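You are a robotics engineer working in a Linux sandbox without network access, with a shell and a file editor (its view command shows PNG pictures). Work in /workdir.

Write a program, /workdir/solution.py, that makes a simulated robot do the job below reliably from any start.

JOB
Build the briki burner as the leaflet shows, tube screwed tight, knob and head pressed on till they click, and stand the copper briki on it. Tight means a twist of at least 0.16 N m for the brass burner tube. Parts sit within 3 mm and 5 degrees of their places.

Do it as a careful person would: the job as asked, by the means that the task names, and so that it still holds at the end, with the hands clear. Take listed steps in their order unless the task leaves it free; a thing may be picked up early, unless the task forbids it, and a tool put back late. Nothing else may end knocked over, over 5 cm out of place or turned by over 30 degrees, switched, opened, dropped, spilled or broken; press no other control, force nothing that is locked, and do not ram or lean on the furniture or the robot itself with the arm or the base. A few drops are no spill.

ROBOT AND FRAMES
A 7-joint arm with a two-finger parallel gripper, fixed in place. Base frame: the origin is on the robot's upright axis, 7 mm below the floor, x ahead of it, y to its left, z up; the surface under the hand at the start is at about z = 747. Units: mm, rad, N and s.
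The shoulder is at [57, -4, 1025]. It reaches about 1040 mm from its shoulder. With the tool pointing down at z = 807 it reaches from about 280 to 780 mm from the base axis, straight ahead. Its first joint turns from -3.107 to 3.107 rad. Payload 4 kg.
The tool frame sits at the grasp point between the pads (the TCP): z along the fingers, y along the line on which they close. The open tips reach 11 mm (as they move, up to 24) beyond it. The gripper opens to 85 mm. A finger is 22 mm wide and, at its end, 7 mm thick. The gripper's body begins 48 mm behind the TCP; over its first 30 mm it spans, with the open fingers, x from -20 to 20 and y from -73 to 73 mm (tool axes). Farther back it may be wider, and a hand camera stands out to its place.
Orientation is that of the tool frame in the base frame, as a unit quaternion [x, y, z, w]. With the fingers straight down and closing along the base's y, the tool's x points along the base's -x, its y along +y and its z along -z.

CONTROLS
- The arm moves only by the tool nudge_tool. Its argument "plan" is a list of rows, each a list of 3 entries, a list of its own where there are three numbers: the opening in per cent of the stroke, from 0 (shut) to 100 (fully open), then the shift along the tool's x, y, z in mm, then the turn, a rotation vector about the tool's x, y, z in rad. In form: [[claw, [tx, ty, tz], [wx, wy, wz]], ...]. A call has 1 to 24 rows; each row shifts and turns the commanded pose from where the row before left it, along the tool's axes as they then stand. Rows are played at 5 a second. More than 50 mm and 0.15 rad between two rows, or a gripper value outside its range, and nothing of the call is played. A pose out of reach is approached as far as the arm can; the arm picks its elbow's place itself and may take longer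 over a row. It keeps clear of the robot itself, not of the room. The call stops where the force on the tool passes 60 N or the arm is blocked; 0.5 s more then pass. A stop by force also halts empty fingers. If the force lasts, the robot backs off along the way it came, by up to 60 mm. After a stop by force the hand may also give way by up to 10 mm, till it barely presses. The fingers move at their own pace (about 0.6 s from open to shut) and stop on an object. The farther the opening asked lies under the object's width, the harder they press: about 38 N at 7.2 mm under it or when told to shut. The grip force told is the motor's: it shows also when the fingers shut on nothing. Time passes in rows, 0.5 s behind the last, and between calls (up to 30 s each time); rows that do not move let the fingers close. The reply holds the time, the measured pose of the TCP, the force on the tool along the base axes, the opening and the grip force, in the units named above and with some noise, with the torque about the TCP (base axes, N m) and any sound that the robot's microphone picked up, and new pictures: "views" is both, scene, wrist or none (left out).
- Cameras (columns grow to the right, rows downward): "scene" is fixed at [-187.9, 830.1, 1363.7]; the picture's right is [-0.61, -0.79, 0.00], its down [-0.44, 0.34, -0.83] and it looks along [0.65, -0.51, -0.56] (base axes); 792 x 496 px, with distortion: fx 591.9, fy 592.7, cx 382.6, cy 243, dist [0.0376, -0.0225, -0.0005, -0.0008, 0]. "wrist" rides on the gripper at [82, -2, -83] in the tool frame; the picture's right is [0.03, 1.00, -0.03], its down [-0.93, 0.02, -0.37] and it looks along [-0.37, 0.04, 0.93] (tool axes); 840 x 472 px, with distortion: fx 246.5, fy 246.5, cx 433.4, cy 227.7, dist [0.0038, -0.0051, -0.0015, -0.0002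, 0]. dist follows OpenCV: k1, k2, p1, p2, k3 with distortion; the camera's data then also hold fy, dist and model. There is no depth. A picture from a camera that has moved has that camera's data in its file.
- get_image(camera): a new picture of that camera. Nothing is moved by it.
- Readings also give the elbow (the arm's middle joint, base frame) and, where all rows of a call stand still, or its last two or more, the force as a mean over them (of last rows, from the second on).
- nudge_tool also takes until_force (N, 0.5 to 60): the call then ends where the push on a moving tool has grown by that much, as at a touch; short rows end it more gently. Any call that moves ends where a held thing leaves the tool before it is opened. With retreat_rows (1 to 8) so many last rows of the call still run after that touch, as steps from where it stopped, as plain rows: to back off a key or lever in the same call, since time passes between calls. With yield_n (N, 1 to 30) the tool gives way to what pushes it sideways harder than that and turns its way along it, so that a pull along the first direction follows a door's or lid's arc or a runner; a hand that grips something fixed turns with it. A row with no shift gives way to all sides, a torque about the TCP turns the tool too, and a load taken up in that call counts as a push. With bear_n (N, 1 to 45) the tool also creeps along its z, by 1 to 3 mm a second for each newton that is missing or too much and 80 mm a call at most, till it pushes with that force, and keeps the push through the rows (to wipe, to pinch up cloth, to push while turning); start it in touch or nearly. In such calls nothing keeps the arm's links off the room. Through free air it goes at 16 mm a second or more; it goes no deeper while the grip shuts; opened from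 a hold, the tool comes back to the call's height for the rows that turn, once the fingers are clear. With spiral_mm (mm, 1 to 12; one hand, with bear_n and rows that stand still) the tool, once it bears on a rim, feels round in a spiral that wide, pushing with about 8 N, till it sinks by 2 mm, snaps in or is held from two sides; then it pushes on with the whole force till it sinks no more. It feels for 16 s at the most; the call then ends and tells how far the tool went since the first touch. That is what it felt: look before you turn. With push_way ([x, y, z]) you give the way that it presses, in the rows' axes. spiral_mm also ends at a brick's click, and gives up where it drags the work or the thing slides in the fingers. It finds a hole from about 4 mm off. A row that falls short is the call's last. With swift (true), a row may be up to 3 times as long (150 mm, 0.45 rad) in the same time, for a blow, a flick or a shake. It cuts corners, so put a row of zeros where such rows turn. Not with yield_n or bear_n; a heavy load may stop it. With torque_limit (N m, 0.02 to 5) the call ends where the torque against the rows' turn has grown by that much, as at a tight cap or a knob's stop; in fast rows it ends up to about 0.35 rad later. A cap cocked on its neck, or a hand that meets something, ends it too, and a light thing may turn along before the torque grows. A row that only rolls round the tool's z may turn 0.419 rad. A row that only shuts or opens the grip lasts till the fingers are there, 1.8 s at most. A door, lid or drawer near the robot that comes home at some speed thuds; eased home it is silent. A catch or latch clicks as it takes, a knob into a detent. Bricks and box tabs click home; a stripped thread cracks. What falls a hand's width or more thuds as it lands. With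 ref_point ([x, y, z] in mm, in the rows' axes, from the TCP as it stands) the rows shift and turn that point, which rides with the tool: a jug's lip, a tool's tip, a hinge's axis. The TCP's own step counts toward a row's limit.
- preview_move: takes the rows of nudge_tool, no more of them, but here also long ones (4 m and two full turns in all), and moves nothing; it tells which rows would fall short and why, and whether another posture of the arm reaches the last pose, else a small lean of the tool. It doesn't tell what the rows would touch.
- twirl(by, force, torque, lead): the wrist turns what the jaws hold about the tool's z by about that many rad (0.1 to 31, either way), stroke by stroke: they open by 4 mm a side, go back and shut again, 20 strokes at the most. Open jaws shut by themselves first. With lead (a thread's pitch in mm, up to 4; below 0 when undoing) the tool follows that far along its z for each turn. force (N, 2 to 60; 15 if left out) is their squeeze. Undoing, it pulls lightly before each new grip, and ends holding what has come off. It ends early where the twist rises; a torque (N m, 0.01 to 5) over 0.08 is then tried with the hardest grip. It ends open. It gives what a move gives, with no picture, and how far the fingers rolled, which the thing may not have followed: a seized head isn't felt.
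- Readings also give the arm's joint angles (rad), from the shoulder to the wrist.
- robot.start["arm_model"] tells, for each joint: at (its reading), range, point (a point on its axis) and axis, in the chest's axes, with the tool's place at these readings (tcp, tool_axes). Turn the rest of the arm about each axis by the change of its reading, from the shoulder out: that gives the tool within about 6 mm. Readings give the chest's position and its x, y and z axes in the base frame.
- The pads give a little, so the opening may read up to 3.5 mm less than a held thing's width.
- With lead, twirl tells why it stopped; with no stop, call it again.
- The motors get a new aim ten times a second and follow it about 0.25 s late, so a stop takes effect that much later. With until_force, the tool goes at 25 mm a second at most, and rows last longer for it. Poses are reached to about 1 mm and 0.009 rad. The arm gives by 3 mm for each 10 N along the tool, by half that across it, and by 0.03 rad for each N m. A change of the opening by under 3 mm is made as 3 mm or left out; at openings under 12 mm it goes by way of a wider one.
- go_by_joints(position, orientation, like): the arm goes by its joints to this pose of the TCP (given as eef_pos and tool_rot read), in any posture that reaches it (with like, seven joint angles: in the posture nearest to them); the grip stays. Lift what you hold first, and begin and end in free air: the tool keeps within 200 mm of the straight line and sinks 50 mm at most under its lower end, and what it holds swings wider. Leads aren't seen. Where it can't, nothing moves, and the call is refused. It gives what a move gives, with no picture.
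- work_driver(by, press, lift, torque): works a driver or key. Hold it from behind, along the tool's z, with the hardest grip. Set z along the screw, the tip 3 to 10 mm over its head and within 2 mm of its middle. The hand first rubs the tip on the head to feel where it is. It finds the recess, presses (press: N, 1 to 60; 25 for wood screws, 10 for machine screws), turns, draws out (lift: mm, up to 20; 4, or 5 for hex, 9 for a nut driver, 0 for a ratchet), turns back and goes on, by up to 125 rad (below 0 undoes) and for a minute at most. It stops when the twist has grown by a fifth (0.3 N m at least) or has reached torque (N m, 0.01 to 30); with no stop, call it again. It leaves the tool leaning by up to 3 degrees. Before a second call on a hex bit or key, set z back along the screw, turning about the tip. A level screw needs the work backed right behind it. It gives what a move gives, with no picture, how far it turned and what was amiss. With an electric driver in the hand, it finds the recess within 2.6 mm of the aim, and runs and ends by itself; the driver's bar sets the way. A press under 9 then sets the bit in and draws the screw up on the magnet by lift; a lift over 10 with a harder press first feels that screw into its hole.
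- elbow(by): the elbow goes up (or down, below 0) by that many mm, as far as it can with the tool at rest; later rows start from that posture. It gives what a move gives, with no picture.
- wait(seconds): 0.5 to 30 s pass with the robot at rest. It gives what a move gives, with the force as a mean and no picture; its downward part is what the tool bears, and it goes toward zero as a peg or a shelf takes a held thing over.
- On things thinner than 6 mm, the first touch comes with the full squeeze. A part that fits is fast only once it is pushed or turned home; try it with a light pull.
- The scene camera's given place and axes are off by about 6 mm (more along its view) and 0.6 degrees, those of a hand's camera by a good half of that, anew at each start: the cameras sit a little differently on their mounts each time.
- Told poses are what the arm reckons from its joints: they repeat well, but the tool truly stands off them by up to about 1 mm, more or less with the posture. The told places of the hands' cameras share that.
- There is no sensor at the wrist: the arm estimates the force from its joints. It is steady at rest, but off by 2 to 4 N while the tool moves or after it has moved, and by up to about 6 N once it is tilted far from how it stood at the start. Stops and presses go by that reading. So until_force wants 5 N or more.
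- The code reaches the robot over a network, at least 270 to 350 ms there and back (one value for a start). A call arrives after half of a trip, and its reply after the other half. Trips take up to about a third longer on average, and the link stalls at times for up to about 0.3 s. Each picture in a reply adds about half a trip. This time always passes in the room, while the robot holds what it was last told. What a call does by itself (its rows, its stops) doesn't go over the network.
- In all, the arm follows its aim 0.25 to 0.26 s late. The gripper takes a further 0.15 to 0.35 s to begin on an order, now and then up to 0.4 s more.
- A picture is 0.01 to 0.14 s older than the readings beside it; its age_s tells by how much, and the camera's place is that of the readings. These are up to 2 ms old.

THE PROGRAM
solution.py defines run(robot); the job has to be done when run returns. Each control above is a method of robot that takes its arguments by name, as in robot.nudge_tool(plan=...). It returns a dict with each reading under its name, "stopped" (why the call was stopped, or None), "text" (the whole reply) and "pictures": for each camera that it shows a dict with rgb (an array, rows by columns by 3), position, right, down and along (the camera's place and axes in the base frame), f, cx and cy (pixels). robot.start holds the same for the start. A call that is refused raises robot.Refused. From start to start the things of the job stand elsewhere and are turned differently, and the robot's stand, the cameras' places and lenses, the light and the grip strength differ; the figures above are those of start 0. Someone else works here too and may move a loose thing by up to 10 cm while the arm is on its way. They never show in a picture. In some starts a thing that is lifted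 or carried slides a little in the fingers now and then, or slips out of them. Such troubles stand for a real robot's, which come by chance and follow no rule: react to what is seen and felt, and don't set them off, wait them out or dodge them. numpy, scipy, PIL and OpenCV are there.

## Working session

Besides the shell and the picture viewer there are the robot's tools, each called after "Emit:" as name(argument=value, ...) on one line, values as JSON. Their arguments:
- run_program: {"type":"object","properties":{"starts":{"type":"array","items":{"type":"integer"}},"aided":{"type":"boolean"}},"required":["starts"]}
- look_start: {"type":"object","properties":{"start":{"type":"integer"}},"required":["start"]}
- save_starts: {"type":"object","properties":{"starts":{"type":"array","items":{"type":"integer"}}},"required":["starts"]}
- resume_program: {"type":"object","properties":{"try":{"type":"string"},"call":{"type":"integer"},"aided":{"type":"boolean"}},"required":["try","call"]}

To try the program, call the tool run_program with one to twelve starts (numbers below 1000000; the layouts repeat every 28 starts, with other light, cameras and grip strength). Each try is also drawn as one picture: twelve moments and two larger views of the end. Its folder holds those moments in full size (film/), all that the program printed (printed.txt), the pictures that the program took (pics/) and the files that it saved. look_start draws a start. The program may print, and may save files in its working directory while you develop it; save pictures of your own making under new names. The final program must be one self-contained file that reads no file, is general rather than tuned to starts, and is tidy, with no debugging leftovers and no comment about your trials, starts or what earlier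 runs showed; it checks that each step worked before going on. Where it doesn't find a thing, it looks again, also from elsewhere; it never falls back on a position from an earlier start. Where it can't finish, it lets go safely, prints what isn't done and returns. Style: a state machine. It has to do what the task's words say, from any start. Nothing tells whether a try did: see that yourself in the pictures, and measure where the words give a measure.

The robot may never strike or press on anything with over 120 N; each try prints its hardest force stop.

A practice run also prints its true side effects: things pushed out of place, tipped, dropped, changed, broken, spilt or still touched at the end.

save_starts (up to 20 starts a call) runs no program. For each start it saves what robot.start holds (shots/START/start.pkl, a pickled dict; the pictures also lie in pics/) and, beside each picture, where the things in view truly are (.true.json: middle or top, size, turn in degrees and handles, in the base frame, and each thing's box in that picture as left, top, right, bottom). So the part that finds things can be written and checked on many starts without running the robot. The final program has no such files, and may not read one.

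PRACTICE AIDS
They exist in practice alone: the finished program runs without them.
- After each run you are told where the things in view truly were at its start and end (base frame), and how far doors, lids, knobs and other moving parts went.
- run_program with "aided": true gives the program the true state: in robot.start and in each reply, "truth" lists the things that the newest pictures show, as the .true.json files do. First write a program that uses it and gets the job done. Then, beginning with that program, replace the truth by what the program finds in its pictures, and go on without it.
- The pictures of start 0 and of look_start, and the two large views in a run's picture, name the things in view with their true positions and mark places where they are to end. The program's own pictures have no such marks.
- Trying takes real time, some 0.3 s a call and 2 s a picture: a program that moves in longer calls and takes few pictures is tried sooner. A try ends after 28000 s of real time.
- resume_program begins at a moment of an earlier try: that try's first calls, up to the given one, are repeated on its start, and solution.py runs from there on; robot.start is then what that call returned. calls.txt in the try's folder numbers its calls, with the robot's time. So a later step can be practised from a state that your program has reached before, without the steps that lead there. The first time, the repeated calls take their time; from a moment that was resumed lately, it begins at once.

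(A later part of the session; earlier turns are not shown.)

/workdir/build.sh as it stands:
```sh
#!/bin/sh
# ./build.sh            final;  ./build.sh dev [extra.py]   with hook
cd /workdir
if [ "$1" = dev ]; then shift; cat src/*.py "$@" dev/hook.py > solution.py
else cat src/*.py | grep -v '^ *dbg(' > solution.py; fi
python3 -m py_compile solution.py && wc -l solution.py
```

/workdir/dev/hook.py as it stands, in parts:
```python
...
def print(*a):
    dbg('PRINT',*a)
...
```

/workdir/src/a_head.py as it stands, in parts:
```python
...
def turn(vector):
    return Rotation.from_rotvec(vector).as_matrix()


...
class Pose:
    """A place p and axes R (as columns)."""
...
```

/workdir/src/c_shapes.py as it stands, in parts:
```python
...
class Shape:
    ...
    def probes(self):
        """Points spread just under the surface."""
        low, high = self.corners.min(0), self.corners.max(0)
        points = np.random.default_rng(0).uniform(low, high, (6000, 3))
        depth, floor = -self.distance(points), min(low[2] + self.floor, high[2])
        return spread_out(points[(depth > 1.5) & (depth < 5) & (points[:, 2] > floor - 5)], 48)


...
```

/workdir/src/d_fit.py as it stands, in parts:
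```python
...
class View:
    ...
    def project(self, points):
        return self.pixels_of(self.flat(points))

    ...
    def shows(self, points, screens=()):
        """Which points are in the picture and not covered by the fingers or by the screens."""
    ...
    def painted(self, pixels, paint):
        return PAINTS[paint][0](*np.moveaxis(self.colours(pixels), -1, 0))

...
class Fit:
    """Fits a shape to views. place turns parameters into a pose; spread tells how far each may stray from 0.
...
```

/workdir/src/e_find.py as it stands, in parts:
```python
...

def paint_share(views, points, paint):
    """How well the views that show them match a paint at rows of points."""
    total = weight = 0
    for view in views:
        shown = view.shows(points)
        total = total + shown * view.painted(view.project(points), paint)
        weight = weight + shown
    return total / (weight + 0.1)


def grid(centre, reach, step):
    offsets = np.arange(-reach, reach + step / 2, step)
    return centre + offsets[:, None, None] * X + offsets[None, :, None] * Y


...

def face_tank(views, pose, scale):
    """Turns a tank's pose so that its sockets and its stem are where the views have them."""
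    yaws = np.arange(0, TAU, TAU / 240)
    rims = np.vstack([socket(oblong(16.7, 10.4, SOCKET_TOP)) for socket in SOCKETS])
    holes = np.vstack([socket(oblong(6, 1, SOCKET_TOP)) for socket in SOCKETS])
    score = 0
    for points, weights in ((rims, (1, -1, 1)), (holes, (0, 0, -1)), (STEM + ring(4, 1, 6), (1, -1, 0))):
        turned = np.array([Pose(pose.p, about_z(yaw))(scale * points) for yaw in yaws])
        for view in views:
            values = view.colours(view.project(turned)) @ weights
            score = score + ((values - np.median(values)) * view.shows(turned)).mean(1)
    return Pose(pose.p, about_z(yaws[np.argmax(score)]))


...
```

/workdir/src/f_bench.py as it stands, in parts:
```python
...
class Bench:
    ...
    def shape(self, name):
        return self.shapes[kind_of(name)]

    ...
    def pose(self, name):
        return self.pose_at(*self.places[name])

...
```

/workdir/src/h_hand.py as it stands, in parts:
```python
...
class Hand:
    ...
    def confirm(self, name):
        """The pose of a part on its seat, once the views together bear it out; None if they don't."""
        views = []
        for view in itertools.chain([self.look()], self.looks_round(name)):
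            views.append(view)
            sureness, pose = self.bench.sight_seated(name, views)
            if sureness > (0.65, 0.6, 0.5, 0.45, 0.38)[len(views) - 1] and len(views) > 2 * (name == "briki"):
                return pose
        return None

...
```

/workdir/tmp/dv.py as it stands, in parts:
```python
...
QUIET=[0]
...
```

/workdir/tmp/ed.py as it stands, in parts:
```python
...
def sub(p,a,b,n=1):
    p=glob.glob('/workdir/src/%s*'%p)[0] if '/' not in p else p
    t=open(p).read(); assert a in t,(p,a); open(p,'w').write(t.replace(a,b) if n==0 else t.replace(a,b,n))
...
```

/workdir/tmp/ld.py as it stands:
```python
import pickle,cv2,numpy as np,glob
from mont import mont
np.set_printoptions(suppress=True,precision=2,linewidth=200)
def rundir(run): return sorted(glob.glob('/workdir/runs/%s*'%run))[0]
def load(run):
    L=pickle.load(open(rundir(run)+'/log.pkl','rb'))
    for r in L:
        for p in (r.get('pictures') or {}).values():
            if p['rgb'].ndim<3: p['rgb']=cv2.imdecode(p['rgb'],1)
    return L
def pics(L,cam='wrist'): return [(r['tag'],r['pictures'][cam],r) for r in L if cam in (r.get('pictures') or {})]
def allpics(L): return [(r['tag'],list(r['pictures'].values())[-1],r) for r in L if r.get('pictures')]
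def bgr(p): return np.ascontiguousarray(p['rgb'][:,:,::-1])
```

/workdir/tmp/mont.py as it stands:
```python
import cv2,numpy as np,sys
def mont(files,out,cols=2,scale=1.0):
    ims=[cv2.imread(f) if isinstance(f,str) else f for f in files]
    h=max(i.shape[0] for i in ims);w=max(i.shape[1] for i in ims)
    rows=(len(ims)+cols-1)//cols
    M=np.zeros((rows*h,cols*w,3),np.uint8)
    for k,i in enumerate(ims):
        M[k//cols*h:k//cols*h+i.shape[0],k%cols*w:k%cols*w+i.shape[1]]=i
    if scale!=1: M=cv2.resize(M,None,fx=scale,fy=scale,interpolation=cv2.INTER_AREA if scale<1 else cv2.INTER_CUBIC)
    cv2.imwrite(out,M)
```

```bash
cd /workdir; cat src/i_job.py; cat dev/hook.py
```

```text
# ---------------------------------------------------------------- choosing a grasp and a target

# Where each part's foot ends up in the tank's frame, and how much higher it first meets its seat.
SEATS = {"knob": (Pose(STEM), STEM_TOP - STEM[2]),
         "tube": (Pose(BOSS_TOP * Z), STUD_TOP - BOSS_TOP),
         "shield": (Pose((BOSS_TOP + TUBE_SHOULDER) * Z), TUBE_LENGTH - TUBE_SHOULDER),
         "head": (Pose((BOSS_TOP + TUBE_SHOULDER + 2.8) * Z), TUBE_LENGTH - TUBE_SHOULDER - 2.8),
         "support": (Pose(SOCKET_FLOOR * Z), SOCKET_TOP - SOCKET_FLOOR),
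         "briki": (Pose((SOCKET_FLOOR + SUPPORT_LENGTH) * Z, SOCKETS[0].R), 0.0)}


class Target:
    """A place for a part, and how high above it the part meets its seat."""

    def __init__(self, carrier, pose, entry=0.0):
        self.place, self.carrier, self.entry = (carrier, pose), carrier, entry


class Planner:
    """Works out how to take one part and where to put it. Targets come as (cost, target), the cheapest first."""

    def __init__(self, hand, part):
        self.hand, self.bench, self.kinematics = hand, hand.bench, hand.kinematics
        self.part, self.kind = part, kind_of(part)
        self.shunned = []

    def room(self):
        return self.hand.room(self.part, *(["shield", "tube"] if self.kind == "head" else []))

    def seats(self):
        """Targets that have the part in its place on the burner."""
        bench = self.bench
        seat, entry = SEATS[self.kind]
        if self.kind == "support":
            poses = [bench.sized(socket @ seat) for socket in SOCKETS]
            options = [(0, pose) for pose in poses if bench.is_vacant("tank", pose, self.part)]
        else:
            yaws = sorted(np.radians(np.arange(-180, 180, 15)), key=abs)
            weight = 2.0 if self.kind == "briki" else 0.0
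            options = [(weight * np.sqrt(abs(yaw)), bench.sized(seat) @ Pose(R=about_z(yaw))) for yaw in yaws]
        return [(cost, Target("tank", pose, bench.scale * entry)) for cost, pose in options]

    def stands(self):
        """Targets that have the part upright, to be taken anew."""
        bench = self.bench
        if self.kind == "support":
            poses = [pose for ways in bench.slots(0) for pose in ways if bench.is_vacant("block", pose, None)]
            costs = [self.best_grasp(bench.pose_at("block", pose), self.seats(), 0.7)[0] for pose in poses]
            return sorted(((min(cost, 10), Target("block", pose, bench.scale * (BLOCK_TOP - SLOT_FLOOR)))
                           for cost, pose in zip(costs, poses)), key=by_rating)
        return [(cost, Target(None, Pose(spot, about_z(yaw)))) for cost, spot in self.hand.free_spots(self.part)
                for yaw in np.radians(np.arange(0, 360, 20))]

    def beds(self):
        """Targets that have the part lying, with its top end towards the robot's side."""
        rests = [self.bench.sized(rest) for rest in RESTS[self.kind] if abs(rest.axis[2]) < 0.5]
        rests = [rest + -rest(self.bench.shape(self.part).probes.mean(0)) * [1, 1, 0] for rest in rests]
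        return [(cost, Target(None, Pose(spot, about_z(self.kinematics.outward(spot) + yaw - bearing(rest.axis))) @ rest))
                for cost, spot in self.hand.free_spots(self.part) for rest in rests for yaw in (1.9, -1.9, 2.4, -2.4)]

    def best_target(self, targets, hold, width, room):
        def hardship(target):
            tool = self.bench.pose_at(*target.place) @ hold.inverse()
            return room.hardship([tool, tool + (target.entry + 25) * Z], min(STROKE, width + 6))

        return cheapest(targets, hardship)

    def best_grasp(self, pose, targets, greatest_slant):
        """The cost of taking the part from a pose to one of the targets, and the grasp for it."""
        bench, room, shape = self.bench, self.room(), self.bench.shape(self.part)
        onward = {}

        def hardship(grasp):
            tool = pose @ grasp.tool
            cost = room.hardship([tool, tool + 45 * Z], grasp.opening)
            if cost == np.inf:
                return cost
            balls = hand_balls(round(grasp.opening))
            if (shape.distance(grasp.tool(balls[:, :3])) - balls[:, 3]).min() < 0.5:
                return np.inf
            alike = tuple(grasp.tool.R[2].round(2)) if self.kind in ROUND and pose.tilt < 3 else grasp
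            if alike not in onward:
                onward[alike] = self.best_target(targets, grasp.tool.inverse(), grasp.width, room)[0]
            return cost + onward[alike] + sum(norm(turn_of(tool.R.T @ other)) < 0.5 for other in self.shunned)

        grasps = grasps_of(self.kind, pose, bench.scale, bench.table)
        cost, grasp = cheapest([(grasp.cost, grasp) for grasp in grasps if grasp.slant <= greatest_slant], hardship)
        dbg('grasp', '%.2f' % cost, grasp and ('%.2f' % grasp.slant, self.kinematics.solve(pose @ grasp.tool)))
        return cost, grasp

    def way(self):
        """A grasp, and the method that lists its targets: the seat if it can be reached, else a stop on the way."""
        slant = {"tube": 0.01, "head": 0.3}.get(self.kind, 0.7)
        for targets, greatest_slant in ((self.seats, slant), (self.stands, 1.2), (self.beds, np.pi)):
            grasp = self.best_grasp(self.bench.pose(self.part), targets(), greatest_slant)[1]
            if grasp:
                return grasp, targets
        raise Setback("there is no way to take it")


# ---------------------------------------------------------------- the job

STEPS = ["knob", "tube", "shield", "head", *SUPPORTS, "briki"]
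PRESSED = ("knob", "head")
TIGHT = 0.2  # N m: the twist that the job asks for, and a margin
THREAD = 24.0  # rad from the thread's start to its end
PATIENCE = 16


class Job:
    """The state machine. Each state is a method that returns the next state."""

    def __init__(self, robot):
        self.bench = Bench()
        self.hand = Hand(robot, self.bench)
        self.arm, self.kinematics = self.hand.arm, self.hand.kinematics
        self.todo = list(STEPS)
        self.planner = Planner(self.hand, self.todo[0])
        self.survey_offsets = itertools.cycle((0, 12, -12))
        self.overview = self.grasp = self.targets = self.target = None
        self.is_measured = self.is_fast = False
        self.tries = self.misses = self.screwed = 0

    def run(self):
        state = self.survey
        while state:
            dbg('STATE', state.__name__, self.part)
            try:
                state = state()
            except Setback as setback:
                print(f"{self.part}: {setback}")
                self.tries += 1
                state = self.recover if self.tries < PATIENCE else self.give_up

    @property
    def part(self):
        return self.planner.part

    @property
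    def kind(self):
        return self.planner.kind

    @property
    def goal(self):
        """The part's pose at its target."""
        return self.bench.pose_at(*self.target.place)

    @property
    def height(self):
        """How far the part in the hand is above its target."""
        return self.hand.carried().p[2] - self.goal.p[2]

    # ------------------------------------------------------------ getting to know the bench

    def survey(self):
        self.overview = self.hand.survey(next(self.survey_offsets))
        return self.take_stock if self.is_measured else self.measure

    def measure(self):
        """Looks at the tank from all round and touches the table, for the scale, the camera's mount and the height."""
        bench, hand = self.bench, self.hand
        tank = bench.spot_drum(self.overview, bench.centre, 520, 20)
        if tank is None:
            raise Setback("the tank was not found")
        bench.put("tank", tank)
        bench.clutter = Clutter(self.overview, bench.centre, [])
        top, aside = tank.p + 70 * Z, heading(self.kinematics.outward(tank.p) + TAU / 4)
        views = [hand.look_at(top + shift * aside, distance, turn_by, slant) for shift, distance, turn_by, slant
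                 in ((0, 270, 0, 0.3), (80, 190, 0, 0.5), (0, 190, 2, 0), (-80, 180, 0, 0), (0, 190, -2, 0))]
        tank, scale = calibrate(views, tank, bench.scale, 30)
        bench.centre[2] = tank.p[2]
        bench.centre[2] = hand.touch_table()
        tank, scale = calibrate(views, Pose(bench.below(tank.p)), scale, 0)
        bench.rescale(scale)
        bench.put("tank", tank)
        self.is_measured = True
        return self.take_stock

    def take_stock(self):
        """Finds the parts that are still to be fitted; everything else is clutter."""
        bench, views = self.bench, self.overview
        for name in self.todo:
            bench.places.pop(name, None)
        if self.tries:
            bench.spot("tank", views, bench.centre, 520)
        if bench.spot("block", views, bench.centre, 520):
            bench.spot_supports([name for name in SUPPORTS if name in self.todo], views)
        for name in reversed(self.todo):
            if name not in bench.places:
                bench.spot(name, views, bench.centre, 520, may_be_upset=self.tries and kind_of(name) == self.kind)
        bench.clutter = Clutter(views, bench.centre, bench.solids(bench.places))
        return self.choose

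    # ------------------------------------------------------------ fitting a part

    def choose(self):
        """Plans how to take the part. A fallen support waits till the others have left the block."""
        self.tries += 1
        if self.tries > PATIENCE:
            return self.give_up
        if self.kind == "support" and self.part not in self.bench.riders("tank") + self.bench.riders("block"):
            self.planner.part = next(iter(self.bench.riders("block")), self.part)
        if self.part not in self.bench.places:
            raise Setback("it was not found")
        self.grasp, self.targets = self.planner.way()
        return self.approach

    def approach(self):
        """Comes down over the part and measures it twice on the way."""
        self.arm.grip(self.grasp.opening)
        for go, rise in ((self.hand.travel, 110), (self.arm.move, 45)):
            go(self.kinematics.raised(self.bench.pose(self.part) @ self.grasp.tool, rise))
            if not self.hand.sight(self.part):
                raise Setback("it is no longer where it was seen")
        return self.pick

    def pick(self):
        bench, hand, arm = self.bench, self.hand, self.arm
        tool = bench.pose(self.part) @ self.grasp.tool
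        arm.move(tool + 35 * Z)
        if arm.feel(tool, 10) and arm.pose.p[2] > tool.p[2] + 2.5:
            self.planner.shunned.append(tool.R)
            raise Setback("the fingers met something on the way down")
        arm.grip(0)
        if abs(arm.width - self.grasp.width) > 4.5:
            self.planner.shunned.append(tool.R)
            arm.grip(max(self.grasp.opening, arm.width + 8))
            raise Setback("the fingers did not close on it")
        hand.take(self.part, self.grasp)
        self.target, self.misses, self.screwed = None, 0, 0
        self.is_fast = arm.clicked = False
        arm.rise(45)
        return self.carry

    def carry(self):
        """Takes the part over its target, above everything that may have been moved meanwhile."""
        bench, hand, planner = self.bench, self.hand, self.planner
        self.target = planner.best_target(self.targets(), hand.hold, self.arm.width, planner.room())[1]
        if self.target is None:
            raise Setback("there is no way to put it there")
        rise = max(bench.top(*bench.places) + 20 - self.goal.p[2], self.target.entry + 25)
        hand.travel(self.kinematics.raised(self.goal @ hand.hold.inverse(), rise))
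        if self.target.carrier and not hand.sight(self.target.carrier):
            raise Setback(f"the {self.target.carrier} is no longer where it was seen")
        return self.lower

    def lower(self):
        """Lowers the part till it touches; where it has met the rim of its seat, feels round for the way in."""
        hand, arm, target = self.hand, self.arm, self.target
        above = self.goal @ hand.hold.inverse() + (target.entry + 20) * Z
        is_far = norm(above.p - arm.pose.p) > 20
        is_early = arm.feel(above, 9, 5)
        if target.carrier and is_far and not hand.sight(target.carrier):
            raise Setback(f"the {target.carrier} is no longer where it was seen")
        tool = self.goal @ hand.hold.inverse()
        if not is_early:
            arm.feel(tool + (target.entry + 14) * Z)
        for _ in range(2):
            if self.height > target.entry + 2:
                arm.feel(tool + -8 * Z)
        dbg('height %.1f entry %.1f' % (self.height, target.entry), truth_of=hand)
        if target.entry and self.height > target.entry - 1.5 and not arm.clicked:
            arm.bear(12, spiral_mm=3 + 3 * self.misses)
            dbg('height %.1f' % self.height, truth_of=hand)
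            if self.height > target.entry - 1.5 and "sank" not in str(arm.reply["stopped"]) and not arm.clicked:
                raise Setback("it did not go into its seat")
        if target.carrier == "tank" and self.kind == "tube":
            return self.screw
        if target.carrier == "tank" and self.kind in PRESSED:
            arm.push(12)
            self.is_fast = arm.clicked
        return self.release

    def release(self):
        self.arm.grip(self.grasp.width + 6)
        self.hand.leave(self.target.place)
        self.arm.rise(50)
        return {"tank": self.check, "block": self.find, None: self.choose}[self.target.carrier]

    def screw(self):
        """Turns the tube down on its stud till it is tight. If it binds early it is cocked, and is undone again."""
        hand, arm = self.hand, self.arm
        if not hand.load:
            tool = self.goal @ self.grasp.tool + 3 * Z
            arm.grip(self.grasp.opening)
            hand.travel(tool + 50 * Z)
            arm.feel(tool, 10)
            arm.grip(0)
        arm.bear(10)
        hand.leave(self.target.place)
        for _ in range(3):
            angle, twist = arm.twirl(20)
            self.screwed += angle
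            if twist:
                break
        if 0 < twist <= TIGHT:
            twist = self.tighten_by_knurl()
        self.is_fast = twist > TIGHT and self.screwed > THREAD / 2
        if twist > TIGHT and not self.is_fast:
            self.screwed = max(0, self.screwed + arm.twirl(-self.screwed - 2)[0])
        arm.grip(self.grasp.opening)
        arm.rise(50)
        hand.find("tank")
        return self.check

    def tighten_by_knurl(self):
        """Takes the tube where it gives most leverage, for when the pads or the tank slip; tells the twist."""
        arm, width = self.arm, 2 * KNURL_RADIUS * self.bench.scale
        arm.grip(width + 9)
        arm.feel(arm.pose + (self.goal.p[2] + 9 * self.bench.scale + tip_reach(width) - arm.pose.p[2]) * Z, 8)
        return arm.wrench()

    def press(self):
        """Pushes the part home with the shut finger tips."""
        bench, hand, arm = self.bench, self.hand, self.arm
        top = self.goal.p + bench.shape(self.part).corners[:, 2].max() * Z
        tool = hand.pressing([(0, top)], self.planner.room())
        arm.grip(0)
        hand.travel(tool + 35 * Z)
        arm.feel(tool + -6 * Z)
        arm.push(50)
        dbg('pressed', arm.pose.p[2] - tool.p[2], arm.clicked)
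        self.is_fast = arm.clicked or abs(arm.pose.p[2] - tool.p[2]) < 1.2
        arm.rise(50)
        return self.check

    def check(self):
        """Looks whether the part sits in its place, and sees to what is still amiss."""
        bench, seen = self.bench, self.hand.confirm(self.part)
        if seen is None:
            bench.put(self.part, Pose(bench.below(self.goal.p)))
            raise Setback("it is not in its place")
        off = seen.p - self.goal.p
        dbg('check', off, self.is_fast)
        if self.kind in PRESSED:
            remedy = None if self.is_fast else self.press
        elif self.kind == "tube":
            remedy = None if self.is_fast else self.screw
        elif self.kind == "briki":
            is_askew = abs(wrap(seen.yaw - self.goal.yaw)) > 0.07 and self.tries < 5
            remedy = None if norm(off) < 2.0 and not is_askew else self.choose
        else:
            remedy = None if off[2] < self.target.entry / 2 else self.choose
        if remedy is None:
            return self.go_on
        bench.put(self.part, seen, "tank")
        self.tries += 1
        return remedy if self.tries < PATIENCE else self.give_up

    def go_on(self):
        self.bench.places[self.part] = self.target.place
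        self.todo.remove(self.part)
        if not self.todo:
            return self.finish
        self.planner, self.tries = Planner(self.hand, self.todo[0]), 0
        return self.choose

    # ------------------------------------------------------------ setbacks and the end

    def recover(self):
        """Backs off, and goes on from what the fingers tell."""
        bench, hand, arm = self.bench, self.hand, self.arm
        if hand.load:
            with contextlib.suppress(Setback):
                arm.grip(0)
        if hand.load and arm.width < self.grasp.width / 2:
            where = (arm.last_holding + arm.pose.p) / 2
            is_over_seat = self.target and self.target.carrier == "tank" and norm((where - self.goal.p)[:2]) < 20
            hand.leave(self.target.place if is_over_seat else (None, Pose(bench.below(where))))
        arm.rise(np.clip(bench.table + 300 - arm.pose.p[2], 0, 50))
        if not self.is_measured:
            return self.survey
        if not hand.load:
            return self.find
        self.misses += 1
        if self.target and self.target.carrier and not hand.find(self.target.carrier) or self.misses > 2:
            self.targets = self.planner.stands if self.targets == self.planner.seats else self.planner.beds
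            self.misses = 0
        return self.carry

    def find(self):
        """Looks for the part round its last place from several sides, then all over the bench."""
        bench, hand = self.bench, self.hand
        if self.part not in bench.places or self.tries % 6 == 0:
            return self.survey
        if bench.carrier(self.part) == "tank":
            hand.find("tank")
            return self.check
        if bench.carrier(self.part) != "block":
            return self.choose if hand.find(self.part) else self.survey
        if not hand.find("block"):
            return self.survey
        bench.spot_supports(bench.riders("block"), list(itertools.islice(hand.looks_round("block"), 2)))
        return self.choose

    def give_up(self):
        """Puts down what the hand holds."""
        hand, arm = self.hand, self.arm
        if hand.load:
            self.targets = self.planner.stands
            with contextlib.suppress(Setback):
                self.carry()
            with contextlib.suppress(Setback):
                arm.feel(Pose(self.bench.below(arm.pose.p), arm.pose.R))
                arm.grip(self.grasp.opening)
        return self.finish

    def finish(self):
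        with contextlib.suppress(Setback):
            self.arm.rise(120)
        print(f"Not done: {', '.join(self.todo)}." if self.todo else "The burner is built and the briki stands on it.")


def run(robot):
    Job(robot).run()

# ---- dev hook
import pickle as _pk, builtins as _b, traceback as _tb
np.set_printoptions(suppress=True,precision=2,linewidth=200)
_out=None;_log=[]
def _err(b,name,P):
    k=kind_of(name);T=[t for t in (_log[-1].get('truth') or []) if t['name'].split()[-1]==k]
    if not T: return ''
    c=b.shape(name).corners;c=P((c.max(0)+c.min(0))/2);t=min(T,key=lambda t:norm(c-t['centre']))
    dy=0 if is_round(k,P) or (k!='tube' and P.tilt>.3) else wrap((bearing(P.axis) if k=='tube' else P.yaw)+(k=='tank')*np.pi/2-np.radians(t['yaw']))
    e=c-t['centre']
    if k=='briki': e=P.p-t['centre']+43.8*b.scale*heading(np.radians(t['yaw']))+55*b.scale*Z
    if k=='tank': e[2]=0
    return 'ERR %s %.1f tilt %s'%(e.round(1),np.degrees(dy),t['tilt'])
def dbg(*a,truth_of=None,err=None,extra=None):
    if extra and '_extra' in globals(): _extra(extra)
    if err: a=(*a,_err(*err))
    if _out and a: _b.print(*a,file=_out,flush=True)
    h=truth_of
    if h and h.load:
        T=[t for t in (_log[-1].get('truth') or []) if t['name'].split()[-1]==kind_of(h.load)]
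        if not T: return
        c=np.vstack(h.bench.shape(h.load).solids);P=h.carried();c=P((c.max(0)+c.min(0))/2)
        t=min(T,key=lambda t:norm(c-t['centre']));dbg('   TRUE',h.load,(t['centre']-c)@h.arm.pose.R,'tilt',t['tilt'],'vs %.0f'%np.degrees(P.tilt),'w',h.arm.width)
def print(*a):
    dbg('PRINT',*a)
class _Spy:
    def __init__(s,r): s._r=r; s.start=r.start; s.Refused=r.Refused; s.n=0; s.np=0; s.last=r.start; _log.append(r.start|{'tag':'start'})
    def __getattr__(s,name):
        f=getattr(s._r,name)
        def g(**k):
            import sys
            fr=sys._getframe(1);st=[]
            while fr and len(st)<8: st.append(fr.f_code.co_name); fr=fr.f_back
            tag='<'.join([x for x in st if x not in('call','play','run','<module>','_run_code','_run_module_as_main')][:3])
            try: r=f(**k)
            except s.Refused as e: dbg('  REFUSED',name,e); raise
            if 'time' in r:
                s.last=r; s.n+=1
                dbg('  #%d %s %s t%.0f'%(s.n,tag,{a:b for a,b in k.items() if a not in('plan','push_way','position','orientation','like')} or '',r['time']),r['eef_pos'],'F',r['force'],'w',r['grip_width'],'q3 %.2f'%r['joint angles'][2])
                for l in r['text'].split('\n'):
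                    if not l.startswith(('time','eef_pos','tool_rot','force','wrist_torque','grip_','joint','elbow','chest','pictures','mean force')): dbg('      |',l[:230])
            if r.get('pictures'): s.np+=1
            _log.append(s.last|{'pictures':{}}|r|{'tag':tag,'args':k,'name':name})
            return r
        return g
_run=run
def run(robot):
    global _out
    _out=open('out.txt','w')
    try: _run(_Spy(robot))
    except Exception: dbg(_tb.format_exc()); raise
    finally:
        for r in _log:
            r['pictures']={c:p|{'rgb':cv2.imencode('.png',p['rgb'],[cv2.IMWRITE_PNG_COMPRESSION,1])[1]} for c,p in (r.get('pictures') or {}).items()}
        _pk.dump(_log,open('log.pkl','wb'))
```

```bash
cd /workdir; cat tmp/o.sh tmp/s.sh tmp/rp.py tmp/ed.py tmp/sh.py; grep -n "STATE\|PRINT\|spot\|slots" runs/031_start83/out.txt | tail -70 | cut -c1-200; tail -20 runs/031_start83/out.txt | cut -c1-200
```

```text
#!/bin/sh
# o.sh RUN [from-pattern] [to-pattern]
f=$(ls -d /workdir/runs/$1* | head -1)/out.txt
sed -n "/${2:-.}/,/${3:-ZZZZ}/p" $f | sed 's/np.float64//g; s/array//g' | tr -s ' ' | cut -c1-${W:-170}
#!/bin/sh
# summary of a batch
cd /workdir/tmp; python3 fin.py "$@"
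from dv import *
class End(Exception): pass
class Fake:
    class Refused(Exception): pass
    def __init__(s,L): s.L=L;s.start=L[0];s.i=0
    def __getattr__(s,name):
        def g(**k):
            s.i+=1
            if s.i>=len(s.L) or s.L[s.i]['name']!=name: raise End((s.i,name))
            return s.L[s.i]
        return g
def setup(run,L=None):
    """Job after take_stock, made from the logged survey, calibration views and table touch"""
    L=L or load(run);job=Job(Fake(L));b=job.bench;P=pics(L)
    n=next((k for k,p in enumerate(P) if k and 'survey' not in p[0] and 'measure' not in p[0]),len(P))
    V=lambda k:mkview(P[k][1],P[k][2],b.mount)
    if run.startswith('008'): n=len(P);sv=list(range(1,7))
    else: sv=[k for k in range(n) if 'survey' in P[k][0]][-6:]
    job.overview=[V(k) for k in sv];cv=itertools.cycle([V(k) for k in range(sv[-1]+1,n)])
    tt=[r for r in L if 'feel<touch_table' in r['tag'] or 'feel<measure' in r['tag']]
    tz=tt[-1]['eef_pos'][2]-tip_reach(0) if tt else truth(L)['tank'][0]['foot_top_z'][0]-.4
    job.hand.look_at=lambda *a:next(cv);job.hand.touch_table=lambda:tz
    job.measure();job.take_stock();del job.hand.look_at
    return job,L,P,V
def cmap(job,extra=()):
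    b=job.bench;c=b.clutter;im=cv2.applyColorMap(np.clip(c.heights*.85,0,255).astype(np.uint8),cv2.COLORMAP_JET);im[c.heights==0]=0;im[(c.heights==0)&c.table]=(0,60,0)
    im=cv2.resize(im,None,fx=3,fy=3,interpolation=0);px=lambda p:((p-c.cells[0,0])[...,1::-1]/5*3+1).astype(np.int32)
    for s in b.solids(b.places): cv2.polylines(im,[cv2.convexHull(px(s))],True,(255,255,255))
    for p in extra: cv2.circle(im,tuple(px(p).tolist()),4,(255,0,255),-1)
    return np.ascontiguousarray(im[::-1,::-1])[100:800,100:800]
import glob
def sub(p,a,b,n=1):
    p=glob.glob('/workdir/src/%s*'%p)[0] if '/' not in p else p
    t=open(p).read(); assert a in t,(p,a); open(p,'w').write(t.replace(a,b) if n==0 else t.replace(a,b,n))
def between(p,a,b,new):
    p=glob.glob('/workdir/src/%s*'%p)[0] if '/' not in p else p
    t=open(p).read(); i=t.index(a); j=t.index(b,i+1) if b else len(t); open(p,'w').write(t[:i]+new+t[j:])
# python3 sh.py RUN k1,k2,... [crop]  -> a.jpg   (k = wrist picture number, start picture = 0)
import sys
from ld import *
L=load(sys.argv[1]);P=pics(L);ks=[int(k) for k in sys.argv[2].split(',')];w=int(sys.argv[3]) if len(sys.argv)>3 else 840
ims=[]
for k in ks:
    im=(255*(bgr(P[k][1])/255)**.7).astype(np.uint8);h=min(472,w)
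    im=im[236-h//2:236+h//2,420-w//2:420+w//2];z=min(1500/min(len(ks),4 if w<840 else 2)/w,3);im=cv2.resize(im,None,fx=z,fy=z,interpolation=cv2.INTER_CUBIC)
    cv2.putText(im,'%d %s'%(k,P[k][0][5:]),(4,16),0,.5,(0,255,255));ims.append(im)
n=4 if w<840 else 2
ims+=[ims[0]*0]*(-len(ims)%n if len(ims)>n else 0)
cv2.imwrite('/workdir/tmp/a.jpg',np.vstack([np.hstack(ims[i:i+n]) for i in range(0,len(ims),n)]))
65:STATE lower knob
79:STATE release knob
82:STATE check knob
85:STATE go_on knob
114:STATE choose tube
117:STATE approach tube
123:STATE pick tube
128:STATE carry tube
133:STATE lower tube
140:STATE release tube
143:STATE choose tube
145:STATE approach tube
154:STATE pick tube
159:STATE carry tube
163:STATE lower tube
176:STATE screw tube
188:spot drum (array([418.55, 436.73, 741.36]), np.float64(0.6128976219435562))
191:STATE check tube
194:STATE go_on tube
223:STATE choose shield
225:STATE approach shield
231:STATE pick shield
236:STATE carry shield
241:STATE lower shield
248:STATE release shield
251:STATE check shield
254:STATE go_on shield
283:STATE choose head
285:STATE approach head
291:STATE pick head
296:STATE carry head
301:STATE lower head
313:STATE release head
316:STATE check head
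319:STATE press head
338:STATE check head
341:STATE go_on head
370:STATE choose support 1
372:STATE approach support 1
378:STATE pick support 1
384:PRINT support 1: it slipped out of the fingers
385:STATE recover support 1
389:STATE find support 1
391:spot support 1 [([660.0, 387.0, 747.0], 72, 0.52), ([652.0, 377.0, 747.0], 72, 0.32), ([603.0, 321.0, 747.0], 72, 0.3)] ERR [ -2.7  -4.  -11.3] 0.0 tilt 88
393:spot support 1 [([666.0, 384.0, 747.0], 72, 0.33)] ERR [  0.4  -4.  -11.3] 0.0 tilt 88
395:spot support 1 []
397:spot support 1 []
398:STATE survey support 1
406:STATE take_stock support 1
407:spot drum (array([417.44, 436.53, 741.36]), np.float64(0.3004581803221104))
410:spot block [([684.0, 357.0, 741.0], 0, 0.87), ([684.0, 357.0, 741.0], 0, 0.87), ([684.0, 358.0, 741.0], 0, 0.8)] 
411:slots [0.84 0.97 0.2 ]
412:spot briki [([526.0, 263.0, 741.0], 0, 0.65), ([526.0, 264.0, 741.0], 0, 0.42)] ERR [-1.  -0.2 -0.2] -0.9 tilt 0
413:spot support 3 []
414:STATE choose support 1
416:STATE approach support 1
422:STATE pick support 1
427:STATE carry support 1
431:STATE lower support 1
440:STATE release support 1
443:STATE check support 1
446:STATE go_on support 1
475:STATE choose support 2
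477:STATE approach support 2
483:STATE pick support 2
488:STATE carry support 2
492:STATE lower support 2
501:STATE release support 2
504:STATE check support 2
507:STATE go_on support 2
seated support 2 [0.16 0.65 2.2  0.  ] q 0.81 in 0.98 shown 1.00 1 ERR [ 1.2 -0.5  1.9] 0.0 tilt 2
seated support 2 [-1.09  1.43 -0.4   0.  ] q 0.92 in 0.99 shown 1.00 4 ERR [-0.1  0.3 -0.7] 0.0 tilt 2
  #216 swing<travel<look_at  t859 [367.0, 315.2, 1114.3] F [1.8, 1.6, -1.2] w 12.0 q3 -0.08
seated support 2 [-0.47  0.32 -1.96  0.  ] q 0.89 in 0.98 shown 1.00 1 ERR [ 0.5 -0.8 -2.2] 0.0 tilt 2
seated support 2 [-1.13  1.45 -0.54  0.  ] q 0.93 in 1.00 shown 1.00 5 ERR [-0.1  0.3 -0.8] 0.0 tilt 2
SCORES PRESENT support 2 [0.91 0.75 0.95 0.8  0.87] [0.91 0.9  0.94 0.91 0.93]
Traceback (most recent call last):
  File "solution.py", line 1972, in run
    try: _run(_Spy(robot))
         ~~~~^^^^^^^^^^^^^
  File "solution.py", line 1905, in run
    Job(robot).run()
    ~~~~~~~~~~~~~~^^
  File "solution.py", line 1619, in run
    state = state()
  File "solution.py", line 1918, in go_on
    old=self.bench.places[self.part];self.bench.places[self.part]=self.planner.seats()[0][1].place
        ~~~~~~~~~~~~~~~~~^^^^^^^^^^^
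KeyError: 'support 3'
```

```bash
cd /workdir; sed -n 378,413p runs/031_start83/out.txt | cut -c1-220; cd tmp; python3 - <<'E'
from ld import *
L=load('031_start83');P=pics(L)
for k,p in enumerate(P):
    if 'look' in p[0] or 'surv' in p[0]: print(k,p[0],end=' | ')
print()
for t in L[-1].get('truth',[]): print(t['name'],t['centre'],t['tilt'],t['yaw'])
E
```

```text
STATE pick support 1
  #161 go<move<pick  t637 [653.6, 381.7, 858.9] F [0.3, 1.0, 1.0] w 24.1 q3 0.00
  #162 go<feel<pick {'until_force': 10} t641 [654.3, 381.8, 824.3] F [-0.2, -0.2, 0.5] w 24.1 q3 0.00
  #163 grip<pick  t642 [654.4, 381.8, 824.7] F [0.0, -0.3, 0.6] w 5.6 q3 0.00
  #164 go<move<rise  t644 [654.1, 382.0, 869.1] F [0.9, 1.4, -1.9] w 0.0 q3 0.00
      | stopped in row 4: the held thing left the tool; the commanded pose is now the measured one
PRINT support 1: it slipped out of the fingers
STATE recover support 1
  #165 grip<recover  t645 [654.0, 382.0, 868.9] F [1.0, 1.5, -1.8] w 0.0 q3 0.00
      | stopped in row 1: the held thing left the tool; the commanded pose is now the measured one
  #166 go<move<rise  t648 [655.3, 381.7, 919.3] F [-1.0, 1.7, -1.4] w 0.0 q3 0.00
STATE find support 1
  #167 swing<travel<look_at  t651 [607.5, 354.1, 948.7] F [0.8, 1.9, 0.3] w 0.0 q3 0.01
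spot support 1 [([660.0, 387.0, 747.0], 72, 0.52), ([652.0, 377.0, 747.0], 72, 0.32), ([603.0, 321.0, 747.0], 72, 0.3)] ERR [ -2.7  -4.  -11.3] 0.0 tilt 88
  #168 swing<travel<look_at  t658 [628.4, 354.3, 945.1] F [0.3, -1.0, -0.8] w 0.0 q3 -0.03
spot support 1 [([666.0, 384.0, 747.0], 72, 0.33)] ERR [  0.4  -4.  -11.3] 0.0 tilt 88
  #169 swing<travel<look_at  t668 [633.9, 349.7, 945.1] F [-0.5, 1.7, 0.5] w 0.0 q3 0.02
spot support 1 []
  #170 swing<travel<look_at  t677 [537.5, 294.0, 1041.3] F [0.7, 1.5, -1.0] w 0.0 q3 -0.02
spot support 1 []
STATE survey support 1
  #171 go<move<survey  t682 [537.7, 294.2, 1071.6] F [0.7, 1.6, -0.8] w 0.0 q3 -0.02
  #172 swing<survey<survey  t685 [361.4, 358.5, 1079.4] F [1.5, -0.6, -1.4] w 0.0 q3 -0.03
  #173 swing<survey<survey  t688 [493.5, 175.9, 1079.0] F [-0.5, 1.7, -1.1] w 0.0 q3 0.01
  #174 swing<survey<survey  t692 [624.3, 251.2, 1068.4] F [0.5, 1.8, -0.4] w 0.0 q3 0.00
  #175 swing<survey<survey  t694 [472.6, 458.9, 1067.8] F [1.2, 1.0, 0.4] w 0.0 q3 -0.03
  #176 swing<survey<survey  t697 [250.6, 587.4, 1067.8] F [1.5, -0.3, -1.0] w 0.0 q3 -0.02
  #177 swing<survey<survey  t699 [157.5, 456.9, 1079.3] F [1.4, 2.0, -0.9] w 0.0 q3 -0.02
STATE take_stock support 1
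spot drum (array([417.44, 436.53, 741.36]), np.float64(0.3004581803221104))
tank [0.91 0.11 0.   0.  ] q 1.00 n 119 shown 0.65 ERR [-0.6 -0.4  0. ] -0.1 tilt 0
tank [ 0.83  0.11  0.   -0.  ] q 1.00 n 117 shown 0.64 ERR [-0.7 -0.4  0. ] 119.9 tilt 0
spot block [([684.0, 357.0, 741.0], 0, 0.87), ([684.0, 357.0, 741.0], 0, 0.87), ([684.0, 358.0, 741.0], 0, 0.8)] 
slots [0.84 0.97 0.2 ]
spot briki [([526.0, 263.0, 741.0], 0, 0.65), ([526.0, 264.0, 741.0], 0, 0.42)] ERR [-1.  -0.2 -0.2] -0.9 tilt 0
spot support 3 []
1 look<survey<survey | 2 look<survey<survey | 3 look<survey<survey | 4 look<survey<survey | 5 look<survey<survey | 6 look<survey<survey | 7 look<look_at<measure | 8 look<look_at<measure | 9 look<look_at<measure | 10 look<look_at<measure | 11 look<look_at<measure | 12 look<sight<approach | 13 look<sight<approach | 14 look<look_at<looks_round | 15 look<look_at<looks_round | 16 look<sight<approach | 17 look<sight<approach | 18 look<sight<carry | 19 look<sight<lower | 20 look<confirm<check | 21 look<_all<go_on | 22 look<look_at<looks_round | 23 look<look_at<looks_round | 24 look<look_at<looks_round | 25 look<look_at<looks_round | 26 look<look_at<looks_round | 27 look<look_at<looks_round | 28 look<look_at<looks_round | 29 look<look_at<looks_round | 30 look<sight<approach | 31 look<sight<approach | 32 look<sight<approach | 33 look<sight<approach | 34 look<sight<carry | 35 look<sight<lower | 36 look<look_at<looks_round | 37 look<confirm<check | 38 look<_all<go_on | 39 look<look_at<looks_round | 40 look<look_at<looks_round | 41 look<look_at<looks_round | 42 look<look_at<looks_round | 43 look<look_at<looks_round | 44 look<look_at<looks_round | 45 look<look_at<looks_round | 46 look<look_at<looks_round | 47 look<sight<approach | 48 look<sight<approach | 49 look<sight<carry |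 50 look<confirm<check | 51 look<_all<go_on | 52 look<look_at<looks_round | 53 look<look_at<looks_round | 54 look<look_at<looks_round | 55 look<look_at<looks_round | 56 look<look_at<looks_round | 57 look<look_at<looks_round | 58 look<look_at<looks_round | 59 look<look_at<looks_round | 60 look<sight<approach | 61 look<sight<approach | 62 look<sight<carry | 63 look<confirm<check | 64 look<confirm<check | 65 look<_all<go_on | 66 look<look_at<looks_round | 67 look<look_at<looks_round | 68 look<look_at<looks_round | 69 look<look_at<looks_round | 70 look<look_at<looks_round | 71 look<look_at<looks_round | 72 look<look_at<looks_round | 73 look<look_at<looks_round | 74 look<sight<approach | 75 look<sight<approach | 76 look<look_at<looks_round | 77 look<look_at<looks_round | 78 look<look_at<looks_round | 79 look<look_at<looks_round | 80 look<survey<survey | 81 look<survey<survey | 82 look<survey<survey | 83 look<survey<survey | 84 look<survey<survey | 85 look<survey<survey | 86 look<sight<approach | 87 look<sight<approach | 88 look<sight<carry | 89 look<sight<lower | 90 look<confirm<check | 91 look<_all<go_on | 92 look<look_at<looks_round | 93 look<look_at<looks_round | 94 look<look_at<looks_round | 95 look<look_at<looks_round | 96 look<look_at<looks_round | 97 look<look_at<looks_round | 98 look<look_at<looks_round | 99 look<look_at<looks_round | 100 look<sight<approach | 101 look<sight<approach | 102 look<sight<carry | 103 look<sight<lower | 104 look<confirm<check | 105 look<_all<go_on | 106 look<look_at<looks_round | 107 look<look_at<looks_round | 108 look<look_at<looks_round | 109 look<look_at<looks_round | 
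blue burner tank [419.0, 437.0, 775.0] 0 -30.0
steel wind shield [419.0, 437.0, 846.0] 0 -48.0
black pot support [437.0, 404.0, 827.0] 2 -60.0
black pot support [437.0, 469.0, 827.0] 2 60.0
black pot support [633.0, 357.0, 759.0] 88 48.0
copper briki [548.0, 297.0, 791.0] 0 58.0
black valve knob [396.0, 397.0, 796.0] 0 -133.0
brass burner tube [419.0, 437.0, 825.0] 0 15.0
brass burner head [419.0, 437.0, 850.0] 0 -86.0
pepper mill [375.0, 238.0, 831.0] 0 164.0
```

```bash
cd /workdir/tmp; python3 sh.py 031_start83 76,77,78,79 400
```

```text
(no output)
```

View /workdir/tmp/a.jpg

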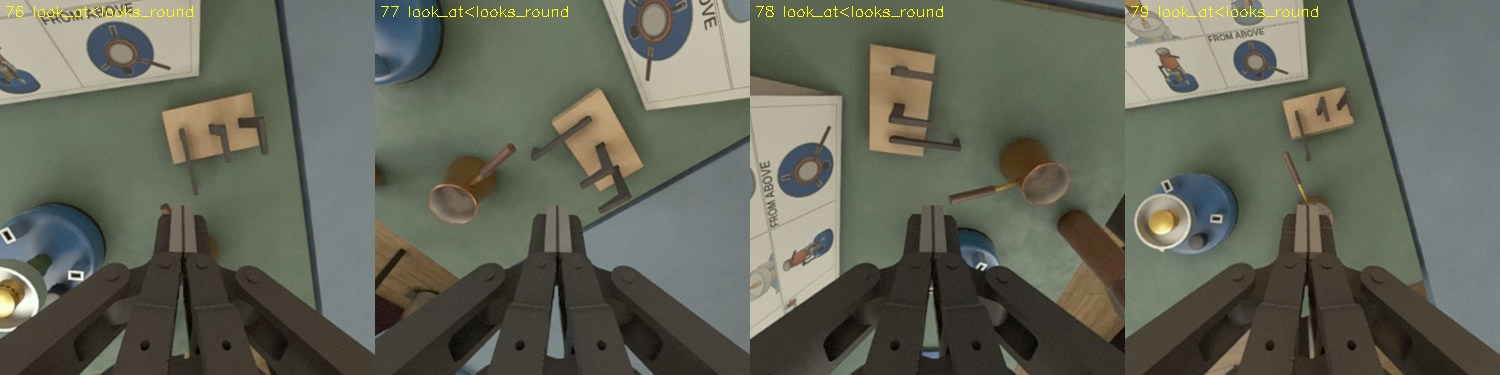

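```bash
cd /workdir
cd tmp; cat dv.py ld.py; python3 - <<'E'
from ed import *
sub('h_',"(0.65, 0.6, 0.5, 0.45, 0.38)","(0.65, 0.6, 0.55, 0.55, 0.52)")
sub('e_','''def paint_share(''','''def any_way(pose, pivot):
    """Parameters for a fit: a shift, then a turn about a pivot."""
    return lambda values: pose.turned(turn(values[3:]), pivot) + values[:3]


def paint_share(''')
sub('e_','''def face_tank(''','''def search_propped(views, shape, centre, reach, known):
    """Fits of a shape in any pose near centre, from where in space all views have its paint.

    known: points on other things, where it can't be.
    """
    step, rng = 3.0, np.random.default_rng(0)
    cells = grid(centre, reach, step)[:, :, None] + np.arange(0, 150, step)[:, None] * Z
    rows = cells.reshape(len(cells), -1, 3)
    fields = []
    for view in views:
        paint = view.painted(view.project(rows), shape.paint).reshape(cells.shape[:3])
        fields.append(np.where(view.shows(cells), paint - ndimage.gaussian_filter(paint, (7, 7, 0)), 0.2))
    is_free = cKDTree(known).query(cells, distance_upper_bound=6)[0] > 6
    field = ndimage.gaussian_filter(np.min(fields, 0).clip(0) * is_free, 0.7)
    middle = shape.probes.mean(0)

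    def rated(places, turns):
        points = places[:, None] + (shape.probes - middle) @ turns.transpose(0, 2, 1)
        return ndimage.map_coordinates(field, ((points - cells[0, 0, 0]) / step).T, order=1).mean(0)

    places = rng.choice(cells[field >= 0.5 * field.max()], 8192)
    turns = Rotation.random(len(places), random_state=0).as_matrix()
    score = rated(places, turns)
    for stride in np.geomspace(1, 0.15, 10):
        for _ in range(int(6 / stride)):
            moved = places + rng.normal(0, 6 * stride, places.shape)
            turned = turn(rng.normal(0, 0.4 * stride, places.shape)) @ turns
            trial = rated(moved, turned)
            better = trial > score
            places[better], turns[better], score[better] = moved[better], turned[better], trial[better]
        best = np.argsort(-score)[:len(score) // 2]
        places, turns, score = places[best], turns[best], score[best]
    return [Fit(views, shape, any_way(Pose(place - R @ middle, R), place), (5, 5, 8, 0.2, 0.2, 0.2), 4)
            for place, R in zip(places, turns)]


def face_tank(''')
E
cd ..; ./build.sh dev
```

```text
from ld import *
import glob as _g,json,time
for f in sorted(_g.glob('/workdir/src/*.py')): exec(compile(open(f).read(),f,'exec'))
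QUIET=[0]
def dbg(*a,**k):
    if a and not QUIET[0]: print(*a)
def mkview(p,r,mount,wrist=True):
    if not wrist: return View(p)
    return View(p,mount,Pose(r['eef_pos'],Rotation.from_quat(r['tool_rot']).as_matrix()),r['grip_width'])
def canvas(v,g=.75): return np.ascontiguousarray((255*(np.clip(v.image,0,255)/255)**g).astype(np.uint8)[:,:,::-1])
def draw(v,items,zoom=None,size=400,screens=()):
    """items: (shape,pose)"""
    E=[Edges(v,s,p,screens) for s,p in items];im=canvas(v)
    px=np.vstack([e.pixels for e in E])
    if len(px)==0: return cv2.resize(im,(size,size))
    c=(px.max(0)+px.min(0))/2;z=zoom or size/(np.ptp(px,axis=0).max()+24)
    M=np.array([[z,0,size/2-z*c[0]],[0,z,size/2-z*c[1]]]);im=cv2.warpAffine(im,M,(size,size),flags=cv2.INTER_CUBIC)
    for u in px: cv2.circle(im,tuple(np.rint((M[:,:2]@u+M[:,2])*8).astype(int).tolist()),8,(255,0,255),-1,cv2.LINE_AA,3)
    return im
def truth(L):
    T={}
    for r in L:
        for t in r.get('truth',[]) or []:
            l=T.setdefault(t['name'].split()[-1],[])
            if all(np.linalg.norm(np.subtract(t['centre'],o['centre']))>5 for o in l): l.append(t)
    return T
def true_poses(T,tz=None):
    s=T['tank'][0]['size'][0]/150;tz=tz or T['tank'][0]['foot_top_z'][0];out=[]
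    for k in ('tank','knob','head','shield','tube','block','briki','support'):
        for t in T.get(k,[]):
            y=np.radians(t['yaw']);R=about_z(y-(np.pi/2 if k=='tank' else 0))@about_y({'tube':np.radians(98.3),'support':SLOT_LEAN}.get(k,0))
            c=np.vstack(SHAPES[k].solids)*s;c=(c.max(0)+c.min(0))/2;p=np.array(t['centre'])-R@c
            if k not in('tube','support'): p[2]=tz
            out.append((k,Pose(p,R)))
    return out,s
import pickle,cv2,numpy as np,glob
from mont import mont
np.set_printoptions(suppress=True,precision=2,linewidth=200)
def rundir(run): return sorted(glob.glob('/workdir/runs/%s*'%run))[0]
def load(run):
    L=pickle.load(open(rundir(run)+'/log.pkl','rb'))
    for r in L:
        for p in (r.get('pictures') or {}).values():
            if p['rgb'].ndim<3: p['rgb']=cv2.imdecode(p['rgb'],1)
    return L
def pics(L,cam='wrist'): return [(r['tag'],r['pictures'][cam],r) for r in L if cam in (r.get('pictures') or {})]
def allpics(L): return [(r['tag'],list(r['pictures'].values())[-1],r) for r in L if r.get('pictures')]
def bgr(p): return np.ascontiguousarray(p['rgb'][:,:,::-1])
2002 solution.py
```

```bash
cd /workdir/tmp; cat > t20.py <<'E'
from rp import *
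import sys
QUIET[0]=1
def groups(P):
    g=[];cur=[]
    for k,p in enumerate(P):
        if 'looks_round' in p[0] or 'look_at<find' in p[0]:
            cur.append(k)
            if len(cur)==4: g.append(cur);cur=[]
        else:
            if len(cur)>=2: g.append(cur)
            cur=[]
    return g
if __name__=='__main__':
  for run in sys.argv[1:]:
    L=load(run);P=pics(L)
    for g in groups(P):
        T=P[g[0]][2]['truth']
        odd=[(t['name'],t['centre'],t['tilt']) for t in T if t['tilt']>8 and 'tube' not in t['name'] and 'leaf' not in t['name']]
        if odd: print(run,g,odd)
E
python3 t20.py 031_start83 030_start83 030_start81 030_start64 030_start82 027_start64 026_start64 026_start72 2>&1 | cut -c1-200
```

```text
031_start83 [76, 77, 78, 79] [('black pot support', [633.0, 357.0, 759.0], 88)]
031_start83 [92, 93, 94, 95] [('black pot support', [633.0, 357.0, 759.0], 88)]
031_start83 [96, 97, 98, 99] [('black pot support', [633.0, 357.0, 759.0], 88)]
031_start83 [106, 107, 108, 109] [('black pot support', [633.0, 357.0, 759.0], 88)]
030_start81 [32, 33, 34, 35] [('brass burner head', [338.0, 272.0, 762.0], 79)]
030_start81 [44, 45, 46] [('brass burner head', [339.0, 275.0, 762.0], 83)]
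027_start64 [49, 50] [('black pot support', [452.0, 369.0, 740.0], 71)]
027_start64 [53, 54] [('black pot support', [443.0, 328.0, 737.0], 90)]
026_start64 [44, 45] [('black pot support', [411.0, 371.0, 740.0], 71)]
```

```bash
cd /workdir; grep -n "search_propped\|any_way\|0.55, 0.55" src/*.py; ls tmp/t20.py
```

```text
src/e_find.py:8:def any_way(pose, pivot):
src/e_find.py:77:def search_propped(views, shape, centre, reach, known):
src/e_find.py:109:    return [Fit(views, shape, any_way(Pose(place - R @ middle, R), place), (5, 5, 8, 0.2, 0.2, 0.2), 4)
src/h_hand.py:167:            if sureness > (0.65, 0.6, 0.55, 0.55, 0.52)[len(views) - 1] and len(views) > 2 * (name == "briki"):
tmp/t20.py
```

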